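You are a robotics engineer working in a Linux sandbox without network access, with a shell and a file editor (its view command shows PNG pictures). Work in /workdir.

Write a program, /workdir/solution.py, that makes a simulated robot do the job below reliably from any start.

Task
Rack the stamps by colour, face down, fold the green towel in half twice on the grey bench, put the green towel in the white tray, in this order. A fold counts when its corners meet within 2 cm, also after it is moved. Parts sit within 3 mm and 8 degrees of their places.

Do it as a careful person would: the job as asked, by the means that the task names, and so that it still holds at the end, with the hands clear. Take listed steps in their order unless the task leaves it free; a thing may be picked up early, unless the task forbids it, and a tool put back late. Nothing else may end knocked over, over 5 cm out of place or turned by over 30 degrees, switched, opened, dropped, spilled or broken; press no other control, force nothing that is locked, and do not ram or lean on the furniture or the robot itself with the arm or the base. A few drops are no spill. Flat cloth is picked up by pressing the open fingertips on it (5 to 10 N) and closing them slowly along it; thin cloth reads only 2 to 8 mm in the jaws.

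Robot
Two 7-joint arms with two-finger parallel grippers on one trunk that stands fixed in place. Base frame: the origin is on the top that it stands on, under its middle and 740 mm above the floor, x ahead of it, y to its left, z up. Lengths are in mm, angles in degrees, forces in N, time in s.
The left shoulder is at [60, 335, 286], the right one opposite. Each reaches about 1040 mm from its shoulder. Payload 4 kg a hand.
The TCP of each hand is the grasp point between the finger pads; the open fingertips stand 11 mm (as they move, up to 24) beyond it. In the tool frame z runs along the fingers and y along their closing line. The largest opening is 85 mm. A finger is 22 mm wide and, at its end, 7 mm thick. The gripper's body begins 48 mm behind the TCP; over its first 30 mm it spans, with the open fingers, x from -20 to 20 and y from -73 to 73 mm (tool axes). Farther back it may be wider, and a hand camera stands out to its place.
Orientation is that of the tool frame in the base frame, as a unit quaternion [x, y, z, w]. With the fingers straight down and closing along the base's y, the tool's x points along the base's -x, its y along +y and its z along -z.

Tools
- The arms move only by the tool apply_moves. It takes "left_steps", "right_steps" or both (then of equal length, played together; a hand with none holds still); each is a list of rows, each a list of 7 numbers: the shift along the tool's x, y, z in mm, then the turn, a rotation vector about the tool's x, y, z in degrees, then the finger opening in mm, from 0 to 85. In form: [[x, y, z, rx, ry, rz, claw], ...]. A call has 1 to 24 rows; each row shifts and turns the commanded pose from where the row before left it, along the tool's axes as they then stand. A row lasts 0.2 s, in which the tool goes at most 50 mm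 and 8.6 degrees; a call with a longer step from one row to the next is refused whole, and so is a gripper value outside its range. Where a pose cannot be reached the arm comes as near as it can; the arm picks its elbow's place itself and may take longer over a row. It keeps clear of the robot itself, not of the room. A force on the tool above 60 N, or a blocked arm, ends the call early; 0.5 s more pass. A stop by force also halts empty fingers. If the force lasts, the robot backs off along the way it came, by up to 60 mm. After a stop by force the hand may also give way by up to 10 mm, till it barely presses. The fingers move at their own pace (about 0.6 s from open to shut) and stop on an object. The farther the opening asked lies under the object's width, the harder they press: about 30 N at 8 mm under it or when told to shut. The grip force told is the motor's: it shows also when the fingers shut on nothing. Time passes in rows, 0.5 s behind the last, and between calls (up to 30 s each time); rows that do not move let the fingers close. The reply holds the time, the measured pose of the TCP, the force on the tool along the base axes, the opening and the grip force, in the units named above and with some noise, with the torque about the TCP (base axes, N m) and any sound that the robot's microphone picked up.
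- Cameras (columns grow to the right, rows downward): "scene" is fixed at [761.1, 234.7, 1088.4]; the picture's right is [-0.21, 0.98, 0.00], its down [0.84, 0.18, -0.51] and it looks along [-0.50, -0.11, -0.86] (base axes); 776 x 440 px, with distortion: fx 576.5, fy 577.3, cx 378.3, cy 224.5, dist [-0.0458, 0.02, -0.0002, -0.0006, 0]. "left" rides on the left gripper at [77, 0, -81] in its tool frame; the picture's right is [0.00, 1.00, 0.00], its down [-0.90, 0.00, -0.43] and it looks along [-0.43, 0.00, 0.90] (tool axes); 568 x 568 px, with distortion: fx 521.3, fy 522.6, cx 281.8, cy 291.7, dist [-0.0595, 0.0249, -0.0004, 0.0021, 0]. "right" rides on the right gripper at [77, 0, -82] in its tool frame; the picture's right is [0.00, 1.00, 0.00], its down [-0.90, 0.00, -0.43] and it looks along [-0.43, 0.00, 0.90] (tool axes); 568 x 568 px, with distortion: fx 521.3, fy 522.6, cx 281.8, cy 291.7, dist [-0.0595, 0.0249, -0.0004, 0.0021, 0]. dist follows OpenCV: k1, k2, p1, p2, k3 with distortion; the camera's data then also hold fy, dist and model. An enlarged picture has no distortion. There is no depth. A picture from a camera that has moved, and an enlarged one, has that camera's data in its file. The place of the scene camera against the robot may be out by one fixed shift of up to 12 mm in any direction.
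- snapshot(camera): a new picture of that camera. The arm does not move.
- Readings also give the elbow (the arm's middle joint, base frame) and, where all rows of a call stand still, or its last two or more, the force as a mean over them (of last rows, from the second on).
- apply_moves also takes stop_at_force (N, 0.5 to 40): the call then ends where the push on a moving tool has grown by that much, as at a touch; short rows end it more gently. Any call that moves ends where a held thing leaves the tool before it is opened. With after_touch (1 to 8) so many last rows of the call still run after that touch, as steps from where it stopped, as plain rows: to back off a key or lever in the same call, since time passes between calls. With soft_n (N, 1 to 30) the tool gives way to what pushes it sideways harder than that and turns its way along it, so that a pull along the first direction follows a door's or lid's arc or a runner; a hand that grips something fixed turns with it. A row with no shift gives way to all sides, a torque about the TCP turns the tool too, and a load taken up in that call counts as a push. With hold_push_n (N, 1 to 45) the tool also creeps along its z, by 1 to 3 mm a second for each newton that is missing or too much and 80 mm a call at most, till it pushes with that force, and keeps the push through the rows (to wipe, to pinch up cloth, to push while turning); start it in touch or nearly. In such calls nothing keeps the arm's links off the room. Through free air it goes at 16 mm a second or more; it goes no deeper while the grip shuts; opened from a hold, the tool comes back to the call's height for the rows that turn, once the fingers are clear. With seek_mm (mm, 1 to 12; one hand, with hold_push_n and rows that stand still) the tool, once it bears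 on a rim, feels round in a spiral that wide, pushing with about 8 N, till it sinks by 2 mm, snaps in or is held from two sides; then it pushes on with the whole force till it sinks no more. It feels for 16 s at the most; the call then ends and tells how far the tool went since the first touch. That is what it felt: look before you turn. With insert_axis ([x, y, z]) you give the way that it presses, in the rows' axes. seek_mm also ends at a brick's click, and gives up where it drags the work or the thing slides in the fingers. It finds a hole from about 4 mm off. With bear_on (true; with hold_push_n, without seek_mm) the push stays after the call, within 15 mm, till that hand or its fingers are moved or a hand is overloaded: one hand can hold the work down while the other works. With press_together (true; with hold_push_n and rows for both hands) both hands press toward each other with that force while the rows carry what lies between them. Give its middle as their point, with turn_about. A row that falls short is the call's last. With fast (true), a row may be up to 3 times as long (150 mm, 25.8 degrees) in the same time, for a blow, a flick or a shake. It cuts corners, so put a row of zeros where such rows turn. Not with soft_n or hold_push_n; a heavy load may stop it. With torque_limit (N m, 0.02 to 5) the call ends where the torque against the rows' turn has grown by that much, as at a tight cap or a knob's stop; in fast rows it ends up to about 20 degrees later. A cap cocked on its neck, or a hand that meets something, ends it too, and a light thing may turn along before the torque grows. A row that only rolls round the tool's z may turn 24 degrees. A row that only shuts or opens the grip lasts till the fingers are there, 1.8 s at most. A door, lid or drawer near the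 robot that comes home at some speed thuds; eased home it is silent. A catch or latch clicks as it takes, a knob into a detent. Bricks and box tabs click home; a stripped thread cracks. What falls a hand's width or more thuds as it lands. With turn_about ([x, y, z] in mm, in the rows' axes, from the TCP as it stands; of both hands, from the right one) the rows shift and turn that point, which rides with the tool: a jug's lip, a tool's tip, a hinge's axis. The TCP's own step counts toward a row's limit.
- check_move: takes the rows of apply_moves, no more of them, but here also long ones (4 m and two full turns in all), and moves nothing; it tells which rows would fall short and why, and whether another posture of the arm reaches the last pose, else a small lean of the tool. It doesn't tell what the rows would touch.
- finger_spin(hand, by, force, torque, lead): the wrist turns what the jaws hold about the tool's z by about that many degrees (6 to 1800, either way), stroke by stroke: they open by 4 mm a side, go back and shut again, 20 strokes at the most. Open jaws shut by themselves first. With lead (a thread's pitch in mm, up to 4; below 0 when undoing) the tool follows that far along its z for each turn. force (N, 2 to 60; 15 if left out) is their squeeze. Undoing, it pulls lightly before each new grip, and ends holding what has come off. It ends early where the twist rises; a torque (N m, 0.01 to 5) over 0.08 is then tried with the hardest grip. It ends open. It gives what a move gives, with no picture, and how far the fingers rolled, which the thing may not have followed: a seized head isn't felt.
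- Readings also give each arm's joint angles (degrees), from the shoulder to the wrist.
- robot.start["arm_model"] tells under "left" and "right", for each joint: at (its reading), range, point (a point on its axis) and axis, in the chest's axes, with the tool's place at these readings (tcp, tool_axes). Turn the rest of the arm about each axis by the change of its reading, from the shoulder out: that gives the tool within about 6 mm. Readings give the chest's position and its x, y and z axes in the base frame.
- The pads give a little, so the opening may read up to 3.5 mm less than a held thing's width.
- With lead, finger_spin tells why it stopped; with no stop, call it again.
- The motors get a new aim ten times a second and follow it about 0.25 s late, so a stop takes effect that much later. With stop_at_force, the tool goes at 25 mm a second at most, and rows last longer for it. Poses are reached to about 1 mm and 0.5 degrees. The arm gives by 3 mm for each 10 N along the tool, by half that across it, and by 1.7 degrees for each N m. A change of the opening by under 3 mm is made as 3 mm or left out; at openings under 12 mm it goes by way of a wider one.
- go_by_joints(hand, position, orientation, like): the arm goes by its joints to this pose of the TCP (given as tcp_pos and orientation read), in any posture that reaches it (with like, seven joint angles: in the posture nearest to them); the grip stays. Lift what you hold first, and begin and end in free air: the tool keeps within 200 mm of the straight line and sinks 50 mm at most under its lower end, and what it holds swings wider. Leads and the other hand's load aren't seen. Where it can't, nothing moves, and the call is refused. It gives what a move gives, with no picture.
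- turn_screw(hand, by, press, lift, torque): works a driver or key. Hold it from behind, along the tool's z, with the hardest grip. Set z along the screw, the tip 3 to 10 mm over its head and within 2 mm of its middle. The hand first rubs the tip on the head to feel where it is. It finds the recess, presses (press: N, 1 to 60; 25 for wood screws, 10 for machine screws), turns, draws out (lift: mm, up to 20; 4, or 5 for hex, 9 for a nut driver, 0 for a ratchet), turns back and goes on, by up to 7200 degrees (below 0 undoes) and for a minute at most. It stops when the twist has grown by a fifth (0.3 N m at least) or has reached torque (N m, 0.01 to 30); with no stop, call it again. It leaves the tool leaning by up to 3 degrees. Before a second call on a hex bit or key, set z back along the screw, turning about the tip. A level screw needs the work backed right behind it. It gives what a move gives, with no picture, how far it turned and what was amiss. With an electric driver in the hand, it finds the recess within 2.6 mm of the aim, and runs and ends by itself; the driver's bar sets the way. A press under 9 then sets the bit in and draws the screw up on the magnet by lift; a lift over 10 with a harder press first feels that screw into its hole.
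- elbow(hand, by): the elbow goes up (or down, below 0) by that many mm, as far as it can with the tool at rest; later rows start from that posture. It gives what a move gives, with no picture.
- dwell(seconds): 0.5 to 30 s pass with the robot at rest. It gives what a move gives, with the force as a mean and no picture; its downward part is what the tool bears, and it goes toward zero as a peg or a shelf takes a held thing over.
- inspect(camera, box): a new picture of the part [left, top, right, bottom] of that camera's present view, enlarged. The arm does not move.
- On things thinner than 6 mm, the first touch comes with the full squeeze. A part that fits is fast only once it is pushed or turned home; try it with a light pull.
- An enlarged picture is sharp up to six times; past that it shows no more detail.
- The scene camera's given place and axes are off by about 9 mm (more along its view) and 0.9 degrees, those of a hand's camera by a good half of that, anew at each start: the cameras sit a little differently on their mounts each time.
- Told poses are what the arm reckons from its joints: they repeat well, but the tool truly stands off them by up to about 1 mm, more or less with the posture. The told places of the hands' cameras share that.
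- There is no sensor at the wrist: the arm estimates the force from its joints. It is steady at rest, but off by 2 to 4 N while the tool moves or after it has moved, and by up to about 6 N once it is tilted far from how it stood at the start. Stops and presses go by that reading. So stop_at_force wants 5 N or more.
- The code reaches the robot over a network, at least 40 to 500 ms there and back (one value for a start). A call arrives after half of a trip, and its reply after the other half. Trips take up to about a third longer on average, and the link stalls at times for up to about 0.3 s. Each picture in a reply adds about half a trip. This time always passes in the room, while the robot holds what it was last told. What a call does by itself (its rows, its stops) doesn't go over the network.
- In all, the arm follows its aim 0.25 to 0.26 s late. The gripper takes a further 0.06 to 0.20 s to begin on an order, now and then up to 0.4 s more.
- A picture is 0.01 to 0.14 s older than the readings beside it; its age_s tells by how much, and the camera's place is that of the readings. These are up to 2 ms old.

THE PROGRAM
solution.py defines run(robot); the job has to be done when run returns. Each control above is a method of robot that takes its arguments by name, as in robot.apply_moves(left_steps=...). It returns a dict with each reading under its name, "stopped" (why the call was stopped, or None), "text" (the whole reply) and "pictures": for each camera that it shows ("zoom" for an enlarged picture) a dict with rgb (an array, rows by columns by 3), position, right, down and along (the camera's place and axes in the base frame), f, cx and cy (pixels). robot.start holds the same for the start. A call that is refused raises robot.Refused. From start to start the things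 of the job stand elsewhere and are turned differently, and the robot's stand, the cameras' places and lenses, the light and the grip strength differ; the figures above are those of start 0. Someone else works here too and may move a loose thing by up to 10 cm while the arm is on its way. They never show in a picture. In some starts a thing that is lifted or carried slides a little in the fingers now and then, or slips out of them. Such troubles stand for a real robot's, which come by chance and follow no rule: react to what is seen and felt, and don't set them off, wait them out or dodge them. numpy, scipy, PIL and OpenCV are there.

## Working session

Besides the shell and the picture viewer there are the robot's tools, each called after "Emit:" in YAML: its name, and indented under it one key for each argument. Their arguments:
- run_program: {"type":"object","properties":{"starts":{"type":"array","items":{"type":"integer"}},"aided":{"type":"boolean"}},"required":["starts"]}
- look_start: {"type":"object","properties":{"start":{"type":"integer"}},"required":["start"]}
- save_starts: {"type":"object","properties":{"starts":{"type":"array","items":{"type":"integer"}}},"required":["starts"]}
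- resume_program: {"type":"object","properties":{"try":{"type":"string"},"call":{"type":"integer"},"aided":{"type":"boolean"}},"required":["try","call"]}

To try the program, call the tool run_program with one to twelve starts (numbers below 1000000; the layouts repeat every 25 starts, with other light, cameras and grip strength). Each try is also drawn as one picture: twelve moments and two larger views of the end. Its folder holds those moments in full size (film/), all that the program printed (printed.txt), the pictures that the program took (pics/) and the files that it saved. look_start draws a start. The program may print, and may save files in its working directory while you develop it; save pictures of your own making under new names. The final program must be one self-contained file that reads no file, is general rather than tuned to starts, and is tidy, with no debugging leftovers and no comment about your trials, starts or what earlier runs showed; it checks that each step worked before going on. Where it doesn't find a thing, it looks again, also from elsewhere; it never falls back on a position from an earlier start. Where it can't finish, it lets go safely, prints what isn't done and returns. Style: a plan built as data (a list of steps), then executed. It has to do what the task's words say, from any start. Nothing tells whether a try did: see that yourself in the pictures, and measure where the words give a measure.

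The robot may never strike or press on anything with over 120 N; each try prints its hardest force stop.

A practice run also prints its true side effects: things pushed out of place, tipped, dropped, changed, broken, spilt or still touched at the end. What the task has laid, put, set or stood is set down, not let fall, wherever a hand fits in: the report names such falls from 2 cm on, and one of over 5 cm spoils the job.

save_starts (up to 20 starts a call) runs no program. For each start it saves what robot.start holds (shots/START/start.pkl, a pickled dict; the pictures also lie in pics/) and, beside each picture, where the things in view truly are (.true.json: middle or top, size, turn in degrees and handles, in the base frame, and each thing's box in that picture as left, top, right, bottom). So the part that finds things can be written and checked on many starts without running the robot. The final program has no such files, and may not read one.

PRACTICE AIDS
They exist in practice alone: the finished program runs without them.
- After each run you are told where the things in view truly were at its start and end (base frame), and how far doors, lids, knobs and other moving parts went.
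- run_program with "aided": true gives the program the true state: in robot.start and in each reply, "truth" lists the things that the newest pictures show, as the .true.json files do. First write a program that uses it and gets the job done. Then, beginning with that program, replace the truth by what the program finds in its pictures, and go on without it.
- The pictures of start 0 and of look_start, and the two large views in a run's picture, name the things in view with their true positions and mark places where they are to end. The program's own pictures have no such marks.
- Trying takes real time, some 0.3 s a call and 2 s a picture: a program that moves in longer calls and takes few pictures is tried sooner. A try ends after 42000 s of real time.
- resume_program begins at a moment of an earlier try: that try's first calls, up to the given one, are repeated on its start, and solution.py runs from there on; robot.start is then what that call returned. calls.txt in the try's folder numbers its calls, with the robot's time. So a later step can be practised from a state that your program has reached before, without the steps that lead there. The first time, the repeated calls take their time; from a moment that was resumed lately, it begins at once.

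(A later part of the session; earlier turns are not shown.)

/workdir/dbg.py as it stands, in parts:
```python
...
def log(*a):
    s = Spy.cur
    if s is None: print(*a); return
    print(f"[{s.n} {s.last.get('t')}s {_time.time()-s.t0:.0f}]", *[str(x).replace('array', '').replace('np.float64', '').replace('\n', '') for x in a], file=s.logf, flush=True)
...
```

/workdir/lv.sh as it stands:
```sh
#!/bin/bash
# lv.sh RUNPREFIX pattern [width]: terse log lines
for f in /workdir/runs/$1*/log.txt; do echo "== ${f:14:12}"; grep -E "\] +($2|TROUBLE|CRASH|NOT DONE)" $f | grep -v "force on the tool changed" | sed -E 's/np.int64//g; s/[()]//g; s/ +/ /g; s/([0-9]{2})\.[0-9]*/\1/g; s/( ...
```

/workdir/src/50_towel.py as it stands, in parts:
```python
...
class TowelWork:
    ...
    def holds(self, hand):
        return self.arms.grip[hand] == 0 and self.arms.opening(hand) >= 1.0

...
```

```bash
cd /workdir && cat src/00_head.py src/05_motion.py; cat mk.sh x1.py x2.py resume.py late.sh exp.py
```

```text
"""Racks the stamps by colour, folds the towel in half twice and lays it in the tray."""
import copy
import itertools
from collections import namedtuple

import cv2
import numpy as np
from scipy import ndimage, optimize
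from scipy.spatial.transform import Rotation

# The robot (mm, degrees).
HANDS = ("left", "right")
SIDE = {"left": 1, "right": -1}
SHOULDER = {hand: np.array([60.0, 330.0 * SIDE[hand], 286.0]) for hand in HANDS}
UPPER_ARM, FOREARM, WRIST = 420.8, 314.4, 309.5
CAMERA_AT = np.array([77.0, 0.0, -81.0])
CAMERA_LEAN = 25.5
FINGERS_DOWN = Rotation.from_quat([0, 1, 0, 0])
RESTING_PLACE = {"left": (440, 560, 180), "right": (520, -210, 180)}
WIDE = 85.0
AHEAD, LEFT, UP = np.eye(3)

# The fixed bench, which has a wall along its right edge, and the sizes of the parts.
BENCH_LOW, BENCH_HIGH = np.array([-245.0, -445.0]), np.array([445.0, 745.0])
STAMP_RADIUS, STAMP_HEIGHT, DIE_HEIGHT = 11.0, 50.0, 9.0
RACK_HEIGHT, RACK_PITCH, RING_RADIUS, RING_MIDDLE = 30.0, 44.0, 18.0, 15.3
HOLE_DEPTH = 22.0
TOWEL_WIDTH, TOWEL_LENGTH = 290.0, 385.0
TRAY_SIZE, TRAY_HEIGHT, TRAY_FLOOR = np.array([280.0, 230.0]), 30.0, 4.0

Pose = namedtuple("Pose", "position rotation")


class Trouble(Exception):
    """A step did not work as it should."""


def unit(v):
    v = np.asarray(v, float)
    return v / np.maximum(np.linalg.norm(v, axis=-1, keepdims=True), 1e-9)


def length(v):
    return np.linalg.norm(v, axis=-1)


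def at_height(place, z):
    return np.array([place[0], place[1], z], float)


def heading(v):
    return float(np.degrees(np.arctan2(v[1], v[0])))


def towards(degrees):
    return np.array([np.cos(np.radians(degrees)), np.sin(np.radians(degrees)), 0.0])


def wrapped(degrees):
    return (degrees + 180) % 360 - 180
# ---------------------------------------------------------------- arms

def other_than(hand):
    return HANDS[1 - HANDS.index(hand)]


def attitude(yaw, pitch=0.0, roll=0.0):
    """Fingers down, leaning by pitch so that the wrist lies towards yaw; the camera is opposite."""
    return Rotation.from_euler("ZYX", [yaw, pitch, roll], degrees=True) * FINGERS_DOWN


def angles_of(rotation):
    """A hand's yaw, and its leans about the base's x and y."""
    return (rotation * FINGERS_DOWN.inv()).as_euler("zxy", degrees=True)


def tips_at(place, yaw, lean=(0.0, 0.0), opening=0.0):
    """The pose with the middle of the fingertips at a place; the wrist leans towards x and y by lean."""
    rotation = Rotation.from_euler("YX", [lean[0], -lean[1]], degrees=True) * attitude(yaw)
    return Pose(np.asarray(place, float) - rotation.apply(UP * tip_reach(opening)), rotation)


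def looking_at(point, distance, yaw, pitch=CAMERA_LEAN, roll=0.0):
    """The pose from which the hand's camera has the point in the middle of its picture."""
    rotation = attitude(yaw, pitch, roll)
    sight = np.array([-np.sin(np.radians(CAMERA_LEAN)), 0, np.cos(np.radians(CAMERA_LEAN))])
    return Pose(np.asarray(point, float) - rotation.apply(CAMERA_AT + distance * sight), rotation)


def raised(pose, height):
    return Pose(pose.position + height * UP, pose.rotation)


def turned(rotation, degrees):
    return Rotation.from_rotvec(degrees * UP, degrees=True) * rotation


def wrist_of(pose):
    return pose.position - pose.rotation.apply(WRIST * UP)


def posture(hand, pose):
    """The joint angles that reach a pose with the elbow up."""
    wrist = wrist_of(pose) - SHOULDER[hand]
    bend = np.arccos(np.clip((wrist @ wrist - UPPER_ARM ** 2 - FOREARM ** 2) / (2 * UPPER_ARM * FOREARM), -1, 1))
    lean = (np.arctan2(length(wrist[:2]), wrist[2])
            - np.arctan2(FOREARM * np.sin(bend), UPPER_ARM + FOREARM * np.cos(bend)))
    forearm = Rotation.from_euler("ZY", [np.radians(heading(wrist)), lean + bend])
    rest = (forearm.inv() * pose.rotation * Rotation.from_rotvec(np.pi * UP)).as_euler("ZYZ", degrees=True)
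    if abs(rest[0]) > 100:
        rest = [wrapped(rest[0] + 180), -rest[1], wrapped(rest[2] + 180)]
    side = SIDE[hand]
    return np.array([-side * heading(wrist), np.degrees(lean), 0.0, np.degrees(bend),
                     side * rest[0], rest[1], side * rest[2]])


def ease(hand, pose):
    """How many degrees a pose leaves before a joint's end or an awkward posture."""
    q = posture(hand, pose)
    return min(q[1], q[3] - 20, 143 - q[3], 100 - abs(q[4]), q[5] - 8, 115 - q[5], 165 - abs(q[6]))


def turn_between(hand, start, goal, last_joint=None):
    """The change of yaw and leans between two poses, the way round that the last joint allows."""
    turn = wrapped(angles_of(goal.rotation) - angles_of(start.rotation))
    before, after = posture(hand, start), posture(hand, goal)
    if last_joint is not None:
        before[6] = last_joint + wrapped(before[6] - last_joint)
    expected = -SIDE[hand] * (after - before)[[0, 6]].sum()
    turn[0] += 360 * round((expected - turn[0]) / 360)
    return turn


def between(start, goal, turn, part):
    return Pose(start.position + part * (goal.position - start.position),
                Rotation.from_euler("zxy", angles_of(start.rotation) + part * turn, degrees=True) * FINGERS_DOWN)


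def roomy(hand, pose):
    """The pose, moved away from the shoulder where the upper arm would stand upright and the elbow swing."""
    q = posture(hand, pose)
    return Pose(pose.position + 6 * max(0, 12 - q[1]) * towards(-SIDE[hand] * q[0]), pose.rotation)


def tip_reach(opening):
    """How far the fingertips stand beyond the TCP: they advance as they shut."""
    return float(np.interp(opening, [0, 20, 40, 60, 85], [24.0, 23.6, 22.0, 18.5, 11.0]))


def hand_spheres(opening):
    """Spheres (x, y, z, radius in the tool frame) that fill the fingers, and the rest of the hand."""
    tip, half = tip_reach(opening), opening / 2
    fingers = [(x, side * (half + r), tip - back, r) for side in (-1, 1) for x in (-7, 0, 7)
               for back, r in ((3.5, 3.5), (12, 4.5), (22, 5.5), (32, 7))]
    rest = [(0, side * y, z, r) for side in (-1, 1)
            for y, z, r in ((half + 14, tip - 50, 16), (half / 2 + 34, -60, 22))]
    rest += [(0, 0, -80, 36), (0, 0, -120, 42), (84, 0, -94, 24), (-50, 0, -100, 24), (0, 0, -WRIST, 66)]
    rest += [(60, y, -165, 26) for y in (-30, 0, 30)] + [(0, 0, z, 46) for z in (-170, -215, -260)]
    return np.array(fingers, float), np.array(rest, float)


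def fixed_posts(hand):
    """The pole and the other arm's base, as upright cylinders (x, y, radius, height)."""
    x, y = SHOULDER[hand][:2]
    return [(0, 0, 62, 170), (0, 0, 25, 1500), (x, -y, 48, 230), (x, -y, 64, 760)]


def clearance(pose, opening, posts):
    """The least gap between the hand and the wall or upright cylinders."""
    posts, gaps = np.array(posts, float), []
    for spheres, spare in zip(hand_spheres(opening), (0, 4)):
        points = pose.position + pose.rotation.apply(spheres[:, :3])
        beside = length(points[:, None, :2] - posts[:, :2]) - posts[:, 2]
        above = points[:, None, 2] - posts[:, 3]
        apart = np.where((beside > 0) & (above > 0), np.hypot(beside, above), np.maximum(beside, above))
        apart = np.minimum(apart.min(1), points[:, 1] - BENCH_LOW[1])
        gaps.append((apart - spheres[:, 3]).min() - spare)
    return min(gaps)


def hand_gap(pose, other):
    """The least gap between the bodies of two hands."""
    spheres = hand_spheres(WIDE / 2)[1]
    first, second = (each.position + each.rotation.apply(spheres[:, :3]) for each in (pose, other))
    return (length(first[:, None] - second) - spheres[:, 3, None] - spheres[:, 3]).min()


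class Arms:
    """Moves the hands through poses given in the base frame, and takes the pictures."""

    def __init__(self, robot):
        self.robot = robot
        self.reading = robot.start
        self.grip = {hand: WIDE for hand in HANDS}
        self.mount = {camera: np.zeros(6) for camera in (*HANDS, "scene")}
        self.grey = {}
        self.posts = []

    def pose(self, hand):
        return Pose(np.array(self.reading[hand + "_tcp_pos"], float),
                    Rotation.from_quat(self.reading[hand + "_orientation"]))

    def tips(self, hand):
        pose = self.pose(hand)
        return pose.position + pose.rotation.apply(UP * tip_reach(self.opening(hand)))

    def opening(self, hand):
        return self.reading[hand + "_grip_width"]

    def force(self, hand):
        return np.array(self.reading[hand + "_wrist_force"], float)

    def shifted(self, hand, shift):
        pose = self.pose(hand)
        return Pose(pose.position + shift, pose.rotation)

    def pause(self):
        """Lets the arms come to rest, and reads them again."""
        self.reading = self.robot.dwell(seconds=0.5)

    def look(self, camera):
        self.pause()
        fingers = (self.pose(camera), self.opening(camera)) if camera in HANDS else None
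        return View(self.robot.snapshot(camera=camera)["pictures"][camera], self.mount[camera], fingers)

    def look_closely(self, point, reach):
        """The scene camera's enlarged picture of the bench round a point."""
        scene = self.look("scene")
        self.grey["scene"] = bench_grey(scene)
        rim = np.clip(scene.pixels(circle_points(point, [reach])[:, 0]), 0, scene.rgb.shape[1::-1]).astype(int)
        return View(self.robot.inspect(camera="scene", box=np.r_[rim.min(0), rim.max(0)].tolist())["pictures"]["zoom"])

    def follow(self, paths, grips=None, **options):
        """Plays one pose (and opening) a row for each hand given; tells why it stopped, if it did.

        Beside the wall the calls are short, and the right elbow is brought back whenever it drifts out."""
        rows = {}
        for hand, path in paths.items():
            openings = np.broadcast_to((grips or {}).get(hand, self.grip[hand]), len(path))
            rows[hand] = [np.r_[a.rotation.inv().apply(b.position - a.position),
                                (a.rotation.inv() * b.rotation).as_rotvec(degrees=True), opening].tolist()
                          for a, b, opening in zip([self.pose(hand), *path], path, openings)]
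            self.grip[hand] = float(openings[-1])
        by_wall = not options and any(wrist_of(pose)[1] < BENCH_LOW[1] + 345 for pose in paths.get("right", ()))
        batch = 6 if by_wall else 24
        for first in range(0, len(next(iter(rows.values()))), batch):
            if "right" in rows and self.reading["right_elbow"][1] < BENCH_LOW[1] + 110:
                self.reading = self.robot.elbow(hand="right", by=150)
                log("elbow off wall", self.reading["right_elbow"])
            steps = {hand + "_steps": rows[hand][first:first + batch] for hand in rows}
            self.reading = self.robot.apply_moves(**steps, **options)
            if self.reading["stopped"]:
                break
        return self.reading["stopped"]

    def turn_to(self, hand, goal):
        return turn_between(hand, self.pose(hand), goal, self.reading[hand + "_joint angles"][6])

    def push(self, goals, step=40.0, grips=None, **options):
        """Goes straight from goal to goal (a pose or a list of them for each hand), at most step mm a row.

        grips gives one opening for a hand, or one for each goal. Tells why it stopped, if it did."""
        ways = {hand: [goal] if isinstance(goal, Pose) else list(goal) for hand, goal in goals.items()}
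        paths, counts = {hand: [] for hand in ways}, []
        for ends in zip(*ways.values()):
            legs = [(path[-1], end, turn_between(hand, path[-1], end)) if path
                    else (self.pose(hand), end, self.turn_to(hand, end))
                    for (hand, path), end in zip(paths.items(), ends)]
            counts.append(1 + int(max(max(length(b.position - a.position) / step, length(turn) / 6.5)
                                      for a, b, turn in legs)))
            for path, leg in zip(paths.values(), legs):
                path += [between(*leg, part) for part in np.linspace(0, 1, counts[-1] + 1)[1:]]
        openings = {hand: np.repeat(np.broadcast_to(grip, len(counts)), counts) for hand, grip in (grips or {}).items()}
        watch(self, paths)  #dev
        return self.follow(paths, openings, **options)

    def move(self, goals, step=40.0, grips=None):
        """Goes straight to the goals through free air."""
        stopped = self.push(goals, step, grips)
        if stopped:
            raise Trouble(stopped)
        for hand, goal in goals.items():
            goal = goal if isinstance(goal, Pose) else goal[-1]
            if self.miss(hand, goal) > 15:
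                log(self.pose(hand).position, self.reading[hand + "_joint angles"], self.reading["text"].split("chest axes")[1][60:])
                raise Trouble(f"the {hand} hand did not get to {goal.position.round()}")

    def raise_elbow(self, hand):
        """Brings an elbow that has drifted sideways back to the top."""
        if abs(self.reading[hand + "_joint angles"][2]) > 35:
            self.reading = self.robot.elbow(hand=hand, by=150)
            log("elbow", hand, self.reading[hand + "_joint angles"][:3])

    def travel(self, hand, goal, opening=WIDE, step=45.0):
        """Goes to a pose over the things on the bench; next to the wall or a post, the hand turns out in the open."""
        self.raise_elbow(hand)
        start, turn = self.pose(hand), self.turn_to(hand, goal)
        way = [roomy(hand, between(start, goal, turn, part)) for part in (0.25, 0.5, 0.75)] + [goal]
        gaps = [clearance(between(start, goal, turn, part), opening, fixed_posts(hand))
                for part in np.linspace(0, 1, 20)]
        if min(gaps) < min(25, gaps[0] - 1, gaps[-1] - 1):
            middle = np.clip((start.position + goal.position) / 2, (280, -180, 0), (450, 330, 0))
            middle[2] = max(start.position[2], goal.position[2]) + 10
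            way = [roomy(hand, Pose(middle, pose.rotation)) for pose in (start, *way)] + [goal]
        stopped = self.push({hand: way}, step, {hand: opening})
        if stopped:
            raise Trouble(stopped)
        if self.miss(hand, goal) > 15:
            log("travel fell short", hand, goal.position, self.reading[hand + "_joint angles"])
            self.push({hand: self.shifted(hand, 80 * UP)})
            self.swing(hand, raised(goal, 80))
            self.move({hand: goal})

    def look_down(self, hand, point, distance):
        """A picture of a point from above, from the easy pose that takes the least turning."""
        def merit(pose):
            gap = min(clearance(pose, WIDE, fixed_posts(hand)), hand_gap(pose, self.pose(other_than(hand))))
            room = min(ease(hand, pose), gap / 2, 15)
            return room - abs(self.turn_to(hand, pose)[0]) / 50 + length(angles_of(pose.rotation)[1:]) / 5

        poses = [looking_at(point, distance, yaw, pitch) for yaw in range(0, 360, 15) for pitch in (CAMERA_LEAN, 12)]
        self.travel(hand, max(poses, key=merit))
        return self.look(hand)

    def miss(self, hand, goal):
        """How far a hand stands from a pose, in mm or degrees."""
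        pose = self.pose(hand)
        return max(length(pose.position - goal.position), np.degrees((pose.rotation.inv() * goal.rotation).magnitude()))

    def settle(self, hand, goal):
        """Goes to a pose close by and corrects what the motors leave over."""
        for _ in range(4):
            self.pause()
            if self.miss(hand, goal) < 0.5:
                break
            self.move({hand: goal}, 10)

    def set_grip(self, grips, rows=1):
        """Changes the openings evenly over so many rows, with the hands at rest."""
        ramps = {hand: np.linspace(min(self.opening(hand), WIDE), grips[hand], rows + 1)[1:].clip(0, WIDE)
                 for hand in grips}
        self.follow({hand: [self.pose(hand)] * rows for hand in grips}, ramps)

    def swing(self, hand, goal):
        """Goes to a pose high in free air by the joints, ending with the elbow up."""
        self.reading = self.robot.go_by_joints(
            hand=hand, position=goal.position.tolist(), orientation=goal.rotation.as_quat().tolist(),
            like=posture(hand, goal).tolist())
        if self.reading["stopped"]:
            raise Trouble(self.reading["stopped"])

    def rest(self, hand):
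        """Takes an empty hand up and out of the other's way, and sets its elbow right if it has wandered."""
        goal = tips_at(RESTING_PLACE[hand], 135 * SIDE[hand])
        if self.miss(hand, goal) > 15:
            height = self.tips(hand)[2]
            if height < 95:
                self.move({hand: self.shifted(hand, (110 - height) * UP)}, 25, {hand: max(self.grip[hand], 30)})
            self.travel(hand, goal)
        if np.abs(posture(hand, goal) - self.reading[hand + "_joint angles"]).max() > 60:
            log("re-swing", hand, self.reading[hand + "_joint angles"])
            self.swing(hand, goal)
#!/bin/bash
# development build: sources + spy + experiment
cd /workdir; (for f in src/[0-9]*.py dbg.py ${1:-exp.py}; do cat $f; echo; echo; done) > solution.py; python3 -m py_compile solution.py
CYCLES = 8
PEEK = 1
ONCE = 1
# resume.py RUN STEP [k]: builds solution.py to go on from the k-th (default first) beginning of STEP in RUN
import sys,pickle,subprocess
d=pickle.load(open(f'/workdir/runs/{sys.argv[1]}/marks.pkl','rb')); m=[x for x in d['marks'] if x[1]==int(sys.argv[2])][int(sys.argv[3]) if len(sys.argv)>3 else 0]
open('/workdir/_state.py','w').write(f'RESUME = {m!r}\n'); import os; subprocess.run(['/workdir/mk.sh','_state.py '+os.environ.get('X','')+' exp.py']); print('call',m[0])
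#!/bin/bash
# late.sh RUN: the last fold and the tray, tersely
/workdir/lv.sh $1 'ends|fold T|laid|face|slid|sharp|line' 190 | grep -v "take the towel by\|spread the\|take the opp" | awk '/^==/{printf "%s", buf; buf=""; print; next} /ends \{\[3[0-9][0-9],2/{buf=""} {buf=buf $0 "\n"} END{printf "%s", buf}' | sed -E 's/\[\[[-0-9., ]*\],([0-9.]+),\[[-0-9., ]*\],([0-9.]+)\]/\1 \2/' | awk '/ (sharp|face) /{printf "%s %s %s; ", $2, $3, $4; next} / line /{printf "line %s; ", $3; next} {print}' | cut -c1-170
def run(robot):
    import traceback
    robot = Spy(robot); arms = Arms(robot); plan = make_plan(arms); at = 0
    if "RESUME" in globals():
        robot.n, at, state = RESUME; arms.reading = robot.dwell(seconds=0.5)
        for k, d in _pickle.loads(state).items(): vars(owners(plan)[k]).update(d)
    try:
        if "prepare" in globals(): prepare(robot, arms, plan)
        if "ONCE" in globals(): plan = [s._replace(tries=1) if k > 4 else s for k, s in enumerate(plan)]
        for step in execute(plan, (Trouble, robot.Refused, ValueError, IndexError), at)[:1]: log("NOT DONE", step.aim)
    except KeyboardInterrupt: log("CUT")
    except Exception: log("CRASH", traceback.format_exc()[-700:])
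    finally: robot.save(mount=arms.mount, grey=arms.grey, marks=MARKS)
```

```bash
cd /workdir && cat dbg.py; ./late.sh 067 | head -150
```

```text
# ---- development only
import pickle as _pickle, time as _time
np.set_printoptions(precision=2, suppress=True, linewidth=220)
class Spy:
    cur = None
    def __init__(s, robot):
        s._r = robot; s.start = robot.start; s.Refused = robot.Refused; s.n = 0; s.shots = []; s.last = robot.start; s.truth = robot.start.get('truth'); Spy.cur = s; s.tag = ''; s.t0 = _time.time()
        s.logf = open('log.txt', 'w')
    def __getattr__(s, name):
        f = getattr(s._r, name)
        def call(**kw):
            r = f(**kw); s.n += 1
            if 'left_tcp_pos' in r: s.last = r
            if 'right_elbow' in r and r['right_elbow'][1] < -345 and name != 'dwell': log('  [wall]', r['right_elbow'], r['right_tcp_pos'])
            if r.get('stopped'): log('  [stop]', r['stopped'][:110])
            for k in r:
                if 'sound' in k or 'hear' in k: log('  [sound]', k, r[k])
            for c, p in (r.get('pictures') or {}).items():
                s.truth = r.get('truth')
                s.shots.append(dict(n=s.n, cam=kw.get('camera', c), kind=c, tag=s.tag, pic=dict(p, rgb=cv2.imencode('.jpg', np.ascontiguousarray(p['rgb'][..., ::-1]).astype('uint8'), [cv2.IMWRITE_JPEG_QUALITY, 95])[1]), truth=r.get('truth'), last={k: v for k, v in s.last.items() if k not in ('pictures', 'text', 'truth')}))
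            return r
        return call
    def save(s, **extra):
        _pickle.dump(dict(shots=[x for x in s.shots if x['tag'] == '' or x['tag'] > 2], **extra), open('shots.pkl', 'wb')); _pickle.dump(extra, open('marks.pkl', 'wb')); s.logf.flush()
def log(*a):
    s = Spy.cur
    if s is None: print(*a); return
    print(f"[{s.n} {s.last.get('t')}s {_time.time()-s.t0:.0f}]", *[str(x).replace('array', '').replace('np.float64', '').replace('\n', '') for x in a], file=s.logf, flush=True)
def thing(name):
    return next((t for t in (Spy.cur.truth or []) if t['name'].startswith(name)), None)
def watch(arms, paths):
    for h, path in paths.items():
        e = [ease(h, p) for p in path]; k = int(np.argmin(e)); q = arms.reading[h + "_joint angles"]
        if e[k] < 2: log("  [ease]", h, k, len(e), path[k].position.round(), posture(h, path[k]).round())
        if abs(q[2]) > 75 or q[1] < 0: log("  [joints]", h, q)
def towel():
    t = thing("green towel"); return t and "T" + str(np.array(t["own_corners"]).astype(int).tolist()).replace(" ", "")
def peek(arms, half=230, at=None):
    r = arms.robot; v = View(r.start0["pictures"]["scene"]) if "start0" in vars(r) else None
    if v is None: r.start0 = r.snapshot(camera="scene"); v = View(r.start0["pictures"]["scene"])
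    P = np.array(at if at is not None else arms.tips("left") * (1, 1, 0.5) - (0, 50, 0), float); u = v.pixels(P); k = v.focal[0] * half / length(P - v.origin); H, W = v.rgb.shape[:2]
    r.inspect(camera="scene", box=[int(max(0, u[0] - k)), int(max(0, u[1] - k)), int(min(W, u[0] + k)), int(min(H, u[1] + k))]); return towel()
MARKS = []
def owners(plan):
    o = {type(s.action.__self__).__name__: s.action.__self__ for s in plan if hasattr(s.action, "__self__")}; o["Arms"] = o["StampWork"].arms; return o
def mark(at, plan):
    log("STEP", at, plan[at].aim); Spy.cur.tag = at
    MARKS.append((Spy.cur.n, at, _pickle.dumps({k: {a: b for a, b in vars(o).items() if a not in ("arms", "robot", "reading", "hold")} for k, o in owners(plan).items()})))
    if at > globals().get("LAST", 99) or sum(m[1] == 5 for m in MARKS) > globals().get("CYCLES", 99): raise KeyboardInterrupt
def side_pose(target, hand="left", dist=480):
    best = None; sight = np.array([-np.sin(np.radians(CAMERA_LEAN)), 0, np.cos(np.radians(CAMERA_LEAN))])
    for az in (30, 45, 60, 75, 90):
        for el in (15, 30):
            for roll in (0, 90, 180, 270):
                r = attitude(az * SIDE[hand], 90 - el + CAMERA_LEAN) * Rotation.from_rotvec(sight * roll, degrees=True)
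                p = Pose(np.array(target, float) - r.apply(CAMERA_AT + dist * sight), r); e = min(ease(hand, p), 10) - el / 10
                if best is None or e > best[0]: best = (e, p, az, el, roll)
    return best
== 067_start312
460 ends {[356,203],[348,-88]} 292 T[[349,-89,1],[353,199,13],[276,221,111],[275,-71,118]]
line [3.8,0.0]; sharp 106 ; sharp 90 ; 466 laid T[[354,-91,1],[372,202,6],[371,206,8],[355,-88,12]]
483 fold T[[449,126,1],[153,153,7],[148,151,8],[443,129,12]]
494 slid {[465,122],[461,-68]} T[[467,122,-1],[172,131,8],[167,128,9],[464,121,13]]
face 3.1 2.4; 505 ends {[173,128],[167,-63]} 191 T[[266,120,122],[177,131,7],[171,127,8],[265,123,119]]
line [2.2,3.3]; sharp 100 ; sharp 96 ; 517 fold T[[169,129,11],[176,131,6],[171,126,7],[167,131,10]]
527 slid {[465,121],[465,-63]} T[[319,125,10],[322,125,6],[317,121,7],[315,127,9]]
534 slid {[476,122],[475,-64]} T[[328,125,10],[331,125,6],[326,120,7],[324,126,9]]
face 6.7 7.2; 577 fold T[[190,608,12],[193,606,8],[186,604,10],[184,606,12]]
== 067_start313
811 ends {[356,200],[349,-88]} 288 T[[275,214,113],[274,-70,115],[348,-89,1],[355,199,1]]
line [2.3,0.3]; sharp 103 ; sharp 93 ; 817 laid T[[358,203,13],[355,-86,3],[354,-90,1],[357,201,1]]
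834 fold T[[150,134,2],[445,132,2],[448,131,1],[153,133,1]]
845 slid {[465,127],[462,-69]} T[[167,132,3],[462,126,1],[465,126,-1],[170,131,1]]
face 3.2 2.4; 858 ends {[171,133],[170,-62]} 196 T[[170,133,2],[265,124,118],[266,125,117],[171,131,1]]
line [3.5,6.5]; sharp 97 ; sharp 106 ; 870 fold T[[170,133,3],[173,132,11],[177,134,11],[171,131,1]]
880 slid {[467,127],[462,-66]} T[[319,131,3],[322,130,10],[329,133,9],[321,129,1]]
887 slid {[475,126],[475,-68]} T[[326,126,3],[329,126,10],[336,129,9],[328,124,1]]
face 8.3 7.1; 929 fold T[[182,606,7],[184,606,16],[214,620,18],[195,607,5]]
== 067_start314
782 ends {[367,216],[363,-78]} 294 T[[364,-76,1],[367,216,1],[274,213,110],[276,-75,113]]
line [0.0,2.4]; sharp 89 ; sharp 98 ; 788 laid T[[364,-76,1],[367,216,1],[368,215,3],[368,-76,5]]
805 fold T[[449,116,1],[153,134,1],[153,131,3],[449,121,4]]
816 slid {[466,127],[465,-68]} T[[465,123,-2],[168,125,1],[168,123,3],[465,127,2]]
face 2.8 2.5; 827 ends {[172,125],[167,-65]} 191 T[[267,122,117],[172,126,1],[171,123,2],[266,125,116]]
line [2.7,2.2]; sharp 100 ; sharp 98 ; 839 fold T[[179,128,9],[172,126,1],[170,122,2],[178,131,2]]
850 slid {[467,127],[465,-63]} T[[331,131,8],[319,127,1],[318,123,2],[325,131,2]]
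857 slid {[476,127],[475,-65]} T[[338,129,8],[327,125,1],[325,121,2],[332,129,2]]
face 8.7 6.5; 899 fold T[[213,618,9],[193,605,5],[186,604,5],[189,611,6]]
== 067_start315
713 ends {[350,222],[353,-71]} 293 T[[354,-71,1],[351,223,1],[274,220,112],[275,-77,109]]
line [1.0,1.3]; sharp 91 ; sharp 87 ; 719 laid T[[354,-71,1],[351,223,1],[351,226,2],[356,-71,2]]
740 fold T[[448,117,1],[153,142,1],[149,138,2],[447,121,2]]
750 slid {[463,125],[462,-68]} T[[465,123,1],[169,128,1],[165,123,2],[464,127,2]]
face 2.5 2.5; 761 ends {[170,126],[169,-66]} 193 T[[265,122,118],[172,128,1],[170,125,2],[264,125,117]]
line [2.8,3.3]; sharp 98 ; sharp 97 ; 773 fold T[[174,126,13],[173,129,1],[171,126,2],[170,129,6]]
783 slid {[465,125],[466,-64]} T[[326,128,10],[321,128,1],[319,125,2],[320,128,4]]
790 slid {[476,124],[474,-66]} T[[335,128,10],[330,128,1],[328,125,2],[329,128,4]]
face 7.3 6.7; 832 fold T[[205,616,15],[193,609,5],[188,608,6],[187,610,7]]
== 067_start316
417 ends {[354,213],[353,-77]} 290 T[[354,-75,1],[355,215,1],[275,220,110],[276,-75,113]]
line [2.1,0.5]; sharp 100 ; sharp 88 ; 423 laid T[[354,-75,1],[355,216,1],[356,218,3],[357,-77,8]]
440 fold T[[444,127,1],[150,136,1],[147,135,2],[444,130,6]]
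451 slid {[463,126],[463,-66]} T[[463,126,1],[169,126,1],[166,124,2],[463,129,5]]
face 2.6 2.3; 459 ends {[176,129],[172,-63]} 193 T[[266,124,115],[175,129,1],[176,130,2],[265,125,119]]
line [1.6,4.3]; sharp 97 ; sharp 100 ; 471 fold T[[176,130,12],[169,127,1],[170,128,2],[165,129,4]]
481 slid {[465,126],[462,-65]} T[[328,128,11],[320,127,1],[320,127,3],[316,128,4]]
488 slid {[474,127],[474,-66]} T[[338,125,11],[329,124,1],[330,124,3],[326,126,4]]
face 13 7.9; 504 TROUBLE put the towel in the tray the fingers missed the towel's edge,or rolled it up
519 fold T[[341,125,10],[329,120,1],[329,121,3],[326,122,4]]
529 slid {[476,127],[475,-70]} T[[346,126,10],[333,122,1],[333,122,3],[330,124,4]]
face 6.9 14; 544 TROUBLE put the towel in the tray the fingers missed the towel's edge,or rolled it up
555 fold T[[350,127,10],[330,122,1],[329,121,3],[326,121,4]]
568 slid {[478,128],[474,-68]} T[[350,127,10],[330,122,1],[329,121,3],[326,121,4]]
face 4.3 14; 582 TROUBLE put the towel in the tray the fingers missed the towel's edge,or rolled it up
593 fold T[[353,126,9],[331,123,1],[330,122,3],[328,119,4]]
606 slid {[478,129],[474,-67]} T[[351,125,10],[329,121,1],[328,120,3],[326,117,4]]
face 5.3 6.9; 647 fold T[[210,603,17],[188,605,5],[186,607,7],[185,594,9]]
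== 067_start317
1425 ends {[368,204],[339,-83]} 288 T[[372,205,1],[335,-70,6],[275,-73,113],[275,213,111]]
line [1.0,11]; sharp 88 ; sharp 121 ; 1425 TROUBLE lay half of the towel down a corner of the towel is rolled up
1437 TROUBLE find the towel's flat side the towel does not come smooth
== 067_start318
485 ends {[365,200],[351,-93]} 293 T[[352,-93,1],[368,200,2],[275,218,110],[275,-77,115]]
line [0.0,1.6]; sharp 85 ; sharp 87 ; 491 laid T[[359,-94,1],[368,200,1],[368,199,3],[360,-97,2]]
508 fold T[[445,132,1],[153,139,1],[152,135,2],[449,128,2]]
519 slid {[464,128],[462,-64]} T[[462,132,1],[169,133,1],[168,129,2],[466,128,2]]
face 2.7 2.4; 527 ends {[173,136],[168,-58]} 195 T[[265,129,116],[173,135,1],[177,134,3],[264,124,120]]
line [0.3,3.7]; sharp 87 ; sharp 97 ; 539 fold T[[169,138,10],[169,134,1],[172,133,3],[163,135,5]]
550 slid {[461,129],[464,-61]} T[[317,130,9],[314,125,1],[317,124,3],[309,126,5]]
557 slid {[473,130],[475,-61]} T[[329,132,9],[326,126,1],[329,125,3],[321,127,5]]
face 7.5 6.9; 600 fold T[[196,611,11],[189,603,5],[187,603,7],[184,605,9]]
== 067_start319
578 ends {[343,216],[347,-80]} 297 T[[341,-75,14],[344,216,2],[275,220,111],[276,-71,113]]
line [0.3,1.5]; sharp 86 ; sharp 82 ; 584 laid T[[345,-75,11],[343,216,1],[345,220,2],[347,-74,14]]
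601 fold T[[446,116,8],[152,132,1],[148,133,2],[443,119,11]]
612 slid {[466,123],[462,-67]} T[[466,124,7],[170,127,1],[167,128,2],[463,127,9]]
face 2.9 2.4; 620 ends {[174,132],[171,-63]} 196 T[[266,126,118],[174,128,1],[175,131,2],[264,125,119]]
line [1.3,2.7]; sharp 92 ; sharp 99 ; 632 fold T[[169,132,6],[170,129,1],[169,131,2],[165,131,4]]
642 slid {[466,127],[464,-62]} T[[323,131,5],[320,125,1],[320,128,2],[315,127,4]]
649 slid {[475,127],[475,-65]} T[[331,129,5],[329,123,1],[328,125,2],[324,125,4]]
face 7.3 6.8; 694 fold T[[189,609,10],[193,607,5],[186,609,6],[183,606,7]]
== 067_start320
467 ends {[339,227],[354,-63]} 291 T[[274,-77,110],[275,215,115],[341,227,1],[354,-63,1]]
line [2.6,1.9]; sharp 97 ; sharp 88 ; 473 laid T[[357,-64,9],[348,230,3],[344,227,1],[354,-65,1]]
490 fold T[[446,120,6],[152,145,4],[155,144,1],[448,116,1]]
501 slid {[464,126],[462,-68]} T[[464,128,3],[169,128,4],[171,128,1],[465,125,0]]
face 2.3 2.3; 512 ends {[170,124],[170,-67]} 192 T[[266,127,117],[172,126,4],[175,126,1],[267,124,117]]
line [2.5,3.2]; sharp 98 ; sharp 97 ; 524 fold T[[161,126,5],[166,126,4],[171,125,1],[165,123,9]]
534 slid {[467,122],[464,-63]} T[[316,126,5],[321,126,3],[325,125,1],[321,124,9]]
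541 slid {[474,124],[476,-64]} T[[321,123,4],[326,123,3],[331,122,1],[327,121,9]]
face 6.5 7.3; 584 fold T[[187,608,9],[191,610,9],[197,610,5],[192,606,13]]
== 067_start321
821 ends {[342,221],[343,-74]} 295 T[[276,-77,109],[275,219,112],[341,220,4],[343,-72,5]]
line [0.3,0.2]; sharp 85 ; sharp 81 ; 826 laid T[[345,-73,7],[344,224,6],[342,219,3],[343,-72,5]]
843 fold T[[447,119,7],[150,140,6],[155,143,2],[447,116,4]]
855 slid {[466,123],[462,-68]} T[[466,125,6],[169,131,6],[173,133,2],[467,121,3]]
face 3.2 2.4; 863 ends {[178,130],[172,-62]} 193 T[[265,121,119],[177,131,5],[178,132,2],[266,119,119]]
line [1.4,3.8]; sharp 92 ; sharp 99 ; 876 fold T[[139,129,4],[143,127,2],[145,129,1],[147,135,5]]
887 slid {[465,124],[467,-61]} T[[314,124,4],[318,122,2],[319,123,1],[323,129,5]]
894 slid {[476,126],[477,-63]} T[[325,126,4],[329,124,2],[331,124,1],[335,131,5]]
face 6.8 7.2; 938 fold T[[186,607,6],[189,604,5],[196,608,5],[196,610,8]]
== 067_start322
377 ends {[355,218],[355,-75]} 293 T[[356,-73,1],[354,217,5],[275,218,111],[275,-73,111]]
line [0.6,0.6]; sharp 84 ; sharp 95 ; 383 laid T[[356,-73,1],[355,218,1],[356,219,3],[358,-76,2]]
400 fold T[[448,116,1],[155,134,2],[153,133,3],[449,119,2]]
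411 slid {[466,130],[464,-64]} T[[464,126,-2],[170,129,2],[168,127,3],[465,130,-1]]
face 2.8 2.4; 419 ends {[173,129],[168,-64]} 194 T[[266,125,114],[173,129,3],[176,130,3],[265,125,117]]
line [0.2,1.4]; sharp 89 ; sharp 95 ; 432 fold T[[177,131,11],[177,132,3],[180,133,4],[169,133,6]]
443 slid {[468,124],[465,-61]} T[[328,127,11],[321,123,3],[324,125,4],[314,123,7]]
450 slid {[476,125],[475,-63]} T[[334,125,11],[327,121,3],[330,122,4],[320,121,7]]
face 6.3 6.3; 495 fold T[[194,606,15],[195,607,5],[189,606,7],[185,603,12]]
== 067_start323
728 ends {[341,237],[355,-58]} 296 T[[275,-77,110],[276,209,91],[341,237,1],[354,-58,2]]
line [0.3,1.9]; sharp 88 ; sharp 97 ; 733 laid T[[356,-58,7],[322,227,15],[355,236,1],[353,-59,2]]
750 fold T[[447,123,6],[159,118,15],[154,152,1],[449,116,1]]
761 slid {[463,127],[461,-68]} T[[461,129,5],[176,94,15],[167,128,1],[464,123,0]]
face 2.7 2.7; 772 ends {[168,127],[166,-68]} 196 T[[267,128,112],[180,92,15],[170,126,1],[267,121,114]]
line [1.1,0.5]; sharp 89 ; sharp 94 ; 784 fold T[[142,124,20],[147,89,8],[136,116,1],[145,120,23]]
794 slid {[466,128],[467,-65]} T[[327,129,23],[324,93,9],[318,123,1],[330,124,25]]
801 slid {[474,128],[475,-65]} T[[335,129,23],[332,93,9],[326,123,1],[338,124,25]]
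face 8.0 8.0; 843 fold T[[186,607,27],[189,573,13],[187,606,5],[199,609,25]]
```

```bash
cd /workdir && cp -r src src_good9 && cat ed.py && grep -n "face\|STEP 1[0-2]\|slid\|sharp\|hold" runs/067_start323/log.txt | tail -42 | cut -c1-200
```

```text
def sub(p, old, new):
    p = '/workdir/src/' + p if '/' not in p else p; s = open(p).read(); assert s.count(old) == 1, (s.count(old), old[:60]); open(p, 'w').write(s.replace(old, new))
def between(p, a, b, new):
    p = '/workdir/src/' + p if '/' not in p else p; s = open(p).read(); assert s.count(a) == 1, (s.count(a), a); i = s.index(a); j = s.index(b, i + len(a)) if b else len(s); open(p, 'w').write(s[:i] + new + s[j:])
M, V, SV, S, TV, T, P = '05_motion.py', '10_vision.py', '20_stampvision.py', '30_stamps.py', '40_towelvision.py', '50_towel.py', '90_plan.py'
254:[660 1324.1s 3844]   sharp 92.57866200829895
255:[660 1324.1s 3844] STEP 10 take the towel's flat side
258:[669 1344.6s 3885] slid {'left': ([451.  , 215.83,   0.  ]), 'right': ([453.  , -75.83,   0.  ])} T[[357,-91,12],[400,166,19],[452,216,1],[451,-74,4]]
261:[676 1355.0s 3906] slid {'left': ([463.  , 213.83,   0.  ]), 'right': ([464.  , -72.51,   0.  ])} T[[369,-90,11],[412,167,19],[465,215,-3],[463,-72,0]]
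263:[679 1363.3s 3922] face [(([-0.3, -1.5,  2.2]), 2.1), (([ 2. , -2.2, -1.3]), 2.1)]
264:[680 1365.1s 3930] hold [2.1, 2.1]
265:[681 1367.3s 3941] hold [2.1, 2.1]
266:[681 1367.3s 3941] STEP 11 lay half of the towel down
267:[682 1370.1s 3954] hold [2.1, 2.1]
268:[683 1375.5s 3978] hold [2.1, 2.1]
269:[684 1378.4s 3988] hold [2.1, 2.1]
272:[688 1381.9s 4008]   sharp 85.67487425462384
274:[689 1386.2s 4023] hold [2.1, 2.1]
278:[700 1406.1s 4051]   sharp 90.93759770619585
279:[700 1406.1s 4051]   sharp 95.57784849145288
280:[700 1406.1s 4051] STEP 10 take the towel's flat side
283:[709 1426.5s 4085] slid {'left': ([454.  , 216.86,   0.  ]), 'right': ([453. , -79.3,   0. ])} T[[450,-75,8],[432,210,5],[395,215,3],[371,-80,3]]
286:[716 1437.1s 4103] slid {'left': ([460. , 215.3,   0. ]), 'right': ([462. , -76.3,   0. ])} T[[461,-74,5],[443,211,5],[406,214,3],[381,-80,3]]
288:[719 1444.7s 4123] face [(([-1.8, -1.3,  3.3]), 5.2), (([ 0.8, -1.8, -0.1]), 1.7)]
289:[720 1446.5s 4130] hold [4.0, 1.7]
290:[721 1449.0s 4138] hold [2.1, 1.7]
291:[721 1449.0s 4138] STEP 11 lay half of the towel down
292:[722 1451.1s 4145] hold [2.1, 1.7]
293:[723 1456.7s 4163] hold [2.1, 1.7]
294:[724 1459.7s 4172] hold [2.1, 1.7]
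297:[728 1463.2s 4186]   sharp 88.16476491988372
298:[728 1463.2s 4186]   sharp 97.27550121776643
299:[728 1463.2s 4186] STEP 12 fold the towel in half
300:[729 1467.1s 4200] hold [2.3, 1.7]
314:[761 1533.7s 4290] slid {'left': ([463.  , 127.69,   0.  ]), 'right': ([461. , -68.3,   0. ])} T[[461,129,5],[176,94,15],[167,128,1],[464,123,0]]
315:[764 1541.4s 4304] face [(([-0.6, -1.8,  3.2]), 2.7), (([-0.3, -0.5,  1.8]), 2.7)]
316:[768 1549.0s 4339] hold [2.7, 2.3]
319:[772 1552.5s 4356]   sharp 89.07017970725094
320:[772 1552.5s 4356]   sharp 94.16313788619159
321:[774 1557.2s 4376] hold [2.7, 2.7]
329:[794 1602.1s 4460] slid {'left': ([466.  , 128.86,   0.  ]), 'right': ([467.  , -65.57,   0.  ])} T[[327,129,23],[324,93,9],[318,123,1],[330,124,25]]
332:[801 1613.0s 4486] slid {'left': ([474.  , 128.62,   0.  ]), 'right': ([475.  , -65.83,   0.  ])} T[[335,129,23],[332,93,9],[326,123,1],[338,124,25]]
335:[814 1643.6s 4539] face [(([ 0.2, -1.8,  3.8]), 8.0), (([-2.1, -1.9,  3.3]), 8.0)]
337:[818 1651.7s 4576] hold [6.3, 6.7]
339:[823 1663.2s 4634] hold [6.3, 6.7]
341:[824 1666.8s 4655] hold [6.3, 6.7]
343:[825 1668.5s 4665] hold [6.3, 6.7]
```

```bash
cd /workdir && cat k2.py | head -50; cat load.py; cat pics2.py; cat lv.sh
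```

```text
__name__='x'
exec(open('/workdir/k1.py').read())
more=11; tilt=50; wide=48+1.3*more; clear=28+more
across = np.array([-np.cos(np.radians(tilt)), 0, np.sin(np.radians(tilt))])
for hand,lean,y in (("left",0,100),("right",-30,-40)):
    f=lambda out,z,o: tips_at((edge+out+11*np.sin(np.radians(abs(lean))),y,z)+across*o/2,90*SIDE[hand]-180,(tilt-max(z-3,0)/4,lean),o)
    chk(hand,[f(clear,60,wide),f(clear,-8-more,wide),f(more/2,-24-more,wide),f(more,-19,wide),f(0,0,48)],'face')
d=pickle.load(open('/workdir/shots/0/start.pkl','rb')) if __import__('os').path.exists('/workdir/shots/0/start.pkl') else None
print([j['range'] for j in d['arm_model']['left']['joints']] if d and 'joints' in d['arm_model']['left'] else d and d['arm_model']['left'])
import glob,pickle,sys,time,json
for f in sorted(glob.glob('/workdir/src/[0-9]*.py')): exec(compile(open(f).read(),f,'exec'))
np.set_printoptions(precision=2,suppress=True,linewidth=200)
exec(open('/workdir/dbg.py').read())
from PIL import Image, ImageDraw
def shots(run):
    d=pickle.load(open(run if run.endswith('.pkl') else f'/workdir/runs/{run}/shots.pkl','rb')); out=[]
    for s in d['shots']:
        c=s['cam']; L=s['last']; f=(Pose(np.array(L[c+'_tcp_pos'],float),Rotation.from_quat(L[c+'_orientation'])),L[c+'_grip_width']) if c in HANDS else None
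        v=View(dict(s['pic'],rgb=cv2.imdecode(s['pic']['rgb'],1)[...,::-1]),d['mount'][c],f); v.cam=c; v.n=s['n']; v.tag=s['tag']; v.last=L; v.truth={t['name']:t for t in s['truth'] or []}; out.append(v)
    return d,out
def draw_shape(sh,views,low,high,marks=(),marks2=(),cell=1.0):
    g=Grid(low,high,3,cell); im=np.zeros(g.shape+(3,))
    for v in views[::-1]: m=v.sees(g.points); im[m]=v.sample(g.points)[m]
    im=Image.fromarray(im.clip(0,255).astype('uint8')); d=ImageDraw.Draw(im)
    for P,c in ((sh.outline,(255,255,0)),(sh.cut,(255,0,255))):
        for p in g.index(P): d.point((p[1],p[0]),fill=c)
    for M,c in ((marks,(255,0,0)),(marks2,(0,0,255))):
        for p in M: i=g.index(p); d.ellipse([i[1]-3,i[0]-3,i[1]+3,i[0]+3],outline=c,width=2)
    return im
def tile(ims,cols,out='/workdir/view/a.png'):
    w=max(i.width for i in ims); h=max(i.height for i in ims); M=Image.new('RGB',(cols*w,h*((len(ims)+cols-1)//cols)))
    for k,i in enumerate(ims): M.paste(i,((k%cols)*w,(k//cols)*h))
    M.save(out)
import re
def events(run):
    step=None; out=[]
    for l in open(f'/workdir/runs/{run}/log.txt'):
        m=re.search(r'STEP (\d+)',l)
        if m: step=int(m.group(1))
        m=re.match(r'\[(\d+) [^]]*\] (slid|ends|fold|in tray|hem) .*?T(\[\[.*\]\])',l)
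        if m: out.append(dict(n=int(m.group(1)),step=step,kind=m.group(2),T=np.array(json.loads(m.group(3)),float),c=dict(zip(HANDS,[np.array(re.findall(r'-?[\d.]+',x),float) for x in re.findall(r'\(\[([^\]]*)\]\)',l)[:2]]))))
    return out
# pics2.py cols size RUN:n,n,n RUN:n,n ...: tile of chosen pictures
exec(open('/workdir/load.py').read())
a=sys.argv; s=int(a[2]); ims=[]
for spec in a[3:]:
    r,ns=spec.split(':'); d,vs=shots(r if '_' in r else r.replace('/','_start'))
    for n in ns.split(','):
        lo,hi=(n.split('-')*2)[:2]
        for v in vs:
            if int(lo)<=v.n<=int(hi) and v.rgb.shape[:2]!=(440,776):
                im=Image.fromarray(v.rgb.astype('uint8')); im.thumbnail((s,s)) if max(im.size)>s else None; ImageDraw.Draw(im).text((4,4),f'{r[-3:]} {v.n}',fill=(255,0,0)); ims.append(im)
tile(ims,int(a[1]))
#!/bin/bash
# lv.sh RUNPREFIX pattern [width]: terse log lines
for f in /workdir/runs/$1*/log.txt; do echo "== ${f:14:12}"; grep -E "\] +($2|TROUBLE|CRASH|NOT DONE)" $f | grep -v "force on the tool changed" | sed -E 's/np.int64//g; s/[()]//g; s/ +/ /g; s/([0-9]{2})\.[0-9]*/\1/g; s/([0-9]\.[0-9])[0-9]+/\1/g; s/^\[([0-9]+) [^]]*\]/\1/; s/ ?, 0\. ?\]/]/g; s/\[ /[/g; s/ ,/,/g; s/, /,/g'"; s/'left': //; s/'right': //" | cut -c1-${3:-170}; done
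```

```bash
cd /workdir && cat > t_face.py <<'EOF'
import glob,re,json,sys,numpy as np
for f in sorted(sum([glob.glob(f'/workdir/runs/{r}*/log.txt') for r in sys.argv[1:]],[])):
    step=None; face=None; sharp=[]
    for l in open(f):
        m=re.search(r'STEP (\d+)',l)
        if m: step=int(m.group(1))
        if step==10 and ' face ' in l: face=re.findall(r'\), ([\d.]+)\)',l); holds=[]
        if step in(10,11) and face and ' hold ' in l: holds.append(l.split('hold')[1].strip())
        if step==11 and ' ends ' in l:
            T=np.array(json.loads(l.split('T')[-1])); up=T[np.argsort(-T[:,2])[:2]]; up=up[np.argsort(-up[:,1])]
            print(f[14:26], l.split()[0][1:], face, holds[-1], up.tolist(), '<<<' if up[:,2].min()<105 else '')
EOF
python3 t_face.py 064 067
```

```text
064_start300 370 ['1.7', '2.0'] [1.7, 1.7] [[275, 218, 110], [275, -77, 110]] 
064_start301 395 ['1.5', '2.1'] [1.5, 1.5] [[275, 219, 111], [275, -77, 109]] 
064_start302 605 ['1.5', '1.5'] [1.5, 1.5] [[276, 219, 112], [274, -72, 104]] <<<
064_start303 496 ['2.0', '2.0'] [2.0, 2.0] [[276, 216, 111], [275, -77, 106]] 
064_start304 650 ['1.7', '1.7'] [1.7, 1.7] [[275, 218, 112], [274, -74, 113]] 
064_start305 645 ['1.6', '2.0'] [1.6, 1.6] [[275, 216, 108], [275, -77, 113]] 
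064_start306 421 ['1.8', '1.8'] [1.8, 1.8] [[274, 218, 109], [275, -75, 110]] 
064_start307 468 ['2.1', '2.1'] [1.5, 1.5] [[276, 214, 123], [275, -71, 115]] 
064_start308 552 ['1.9', '1.7'] [1.7, 1.7] [[275, 215, 114], [274, -78, 106]] 
064_start309 405 ['1.6', '2.0'] [1.6, 1.6] [[274, 218, 109], [275, -73, 110]] 
064_start310 401 ['1.6', '1.6'] [1.6, 1.6] [[274, 214, 110], [274, -79, 106]] 
064_start310 624 ['2.0', '2.0'] [1.6, 1.6] [[275, 214, 113], [273, -75, 114]] 
064_start311 537 ['1.7', '1.7'] [1.7, 1.7] [[274, 218, 107], [276, -76, 109]] 
067_start312 460 ['1.9', '1.9'] [1.9, 1.9] [[276, 221, 111], [275, -71, 118]] 
067_start313 811 ['2.0', '2.0'] [1.5, 2.0] [[275, 214, 113], [274, -70, 115]] 
067_start314 782 ['1.6', '1.6'] [1.6, 1.6] [[274, 213, 110], [276, -75, 113]] 
067_start315 713 ['1.7', '1.7'] [1.7, 1.7] [[274, 220, 112], [275, -77, 109]] 
067_start316 417 ['2.0', '2.0'] [1.7, 2.0] [[275, 220, 110], [276, -75, 113]] 
067_start317 488 ['1.5', '1.5'] [1.5, 1.5] [[275, 218, 110], [275, -72, 112]] 
067_start317 562 ['1.5', '1.9'] [1.5, 1.5] [[275, 218, 111], [274, -74, 118]] 
067_start317 700 ['1.5', '1.5'] [1.5, 1.5] [[275, 216, 111], [275, -75, 113]] 
067_start317 867 ['1.5', '1.5'] [1.5, 1.5] [[274, 219, 99], [274, -75, 111]] <<<
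067_start317 939 ['1.5', '1.9'] [1.5, 1.5] [[275, 215, 112], [274, -75, 114]] 
067_start317 1167 ['1.5', '1.9'] [1.5, 1.5] [[275, 213, 108], [274, -74, 112]] 
067_start317 1201 ['1.5', '1.9'] [1.5, 1.9] [[274, 219, 110], [274, -61, 96]] <<<
067_start317 1356 ['1.5', '1.9'] [1.5, 1.5] [[275, 213, 111], [276, -76, 115]] 
067_start317 1425 ['1.5', '1.9'] [1.5, 1.5] [[275, 213, 111], [275, -73, 113]] 
067_start318 485 ['1.5', '2.1'] [1.5, 2.1] [[275, 218, 110], [275, -77, 115]] 
067_start319 578 ['2.0', '2.0'] [2.0, 2.0] [[275, 220, 111], [276, -71, 113]] 
067_start320 467 ['2.1', '1.6'] [2.1, 1.6] [[275, 215, 115], [274, -77, 110]] 
067_start321 444 ['2.0', '1.6'] [2.0, 1.6] [[275, 217, 115], [275, -76, 109]] 
067_start321 821 ['1.6', '1.6'] [1.6, 1.6] [[275, 219, 112], [276, -77, 109]] 
067_start322 377 ['1.8', '2.1'] [1.8, 1.8] [[275, 218, 111], [275, -73, 111]] 
067_start323 490 ['2.1', '2.1'] [2.1, 2.1] [[277, 220, 109], [275, -76, 111]] 
067_start323 532 ['5.2', '2.1'] [2.7, 2.1] [[275, 212, 103], [275, -72, 110]] <<<
067_start323 688 ['2.1', '2.1'] [2.1, 2.1] [[275, 214, 115], [274, -74, 111]] 
067_start323 728 ['5.2', '1.7'] [2.1, 1.7] [[276, 209, 91], [275, -77, 110]] <<<
```

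```bash
cd /workdir && cat k1.py | head -30; python3 pics2.py 4 400 067/323:690-735
```

```text
exec(open('/workdir/load.py').read())
edge=450
def chk(hand,poses,name):
    out=[]
    for a,b in zip(poses,poses[1:]):
        t=turn_between(hand,a,b); ps=[between(a,b,t,p) for p in np.linspace(0,1,9)]; e=[ease(hand,p) for p in ps]; k=np.argmin(e)
        out.append(f"e{min(e):.0f} c{min(clearance(p,0,fixed_posts(hand)) for p in ps):.0f} t{t[0]:.0f}"+(str(posture(hand,ps[k]).round()) if min(e)<6 else ''))
    print(name,hand,' | '.join(out))
if __name__=='__main__':
  for hand in HANDS:
    side=SIDE[hand]; x,y,top=edge-145,90-60*side,DIAGONAL-15
    for tw in (0,20*side):
        pose=lambda place,yaw,a,o:tips_at(place,yaw*side+tw,(a,o*side))
        chk(hand,[pose((x+45,y,top),180,0,22),pose((edge+40,y,top),180,-15,22),pose((edge+40,y,top-110),180,-10,20),pose((140,y,340),180,35,5),pose((180,y+140*side,290),135,35,0),pose((x,85+360*side,130),90,18,-8)],'trail')
    P=lambda x,z,l:tips_at((x,70+side*131,z),90*side,(l,0))
    chk(hand,[P(400,390,10),P(480,390,0),P(480,310,0),P(330,230,15),P(250,245,25),P(170,245,35),P(175,165,25),P(275,95,0),P(300,65,20),P(328,30,38),P(340,16,45),P(375,16,45),P(375,126,45)],'lay')
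    chk(hand,[tips_at(np.array([260+35*p,70+10*p,z])+side*122*towards(90+90*p),90*side+90*p,(10,-8)) for p,z in ((0,100),(0,0),(.3,0),(.6,0),(1,0),(1,100))],'turn')
    y=70+90*side
    for tw in (0,20*side,-180,90*side): chk(hand,[tips_at(p,90*side+tw,(10,0)) for p in ((330,y+70,DIAGONAL-20),(290,y-170,20))],'letgo')
```

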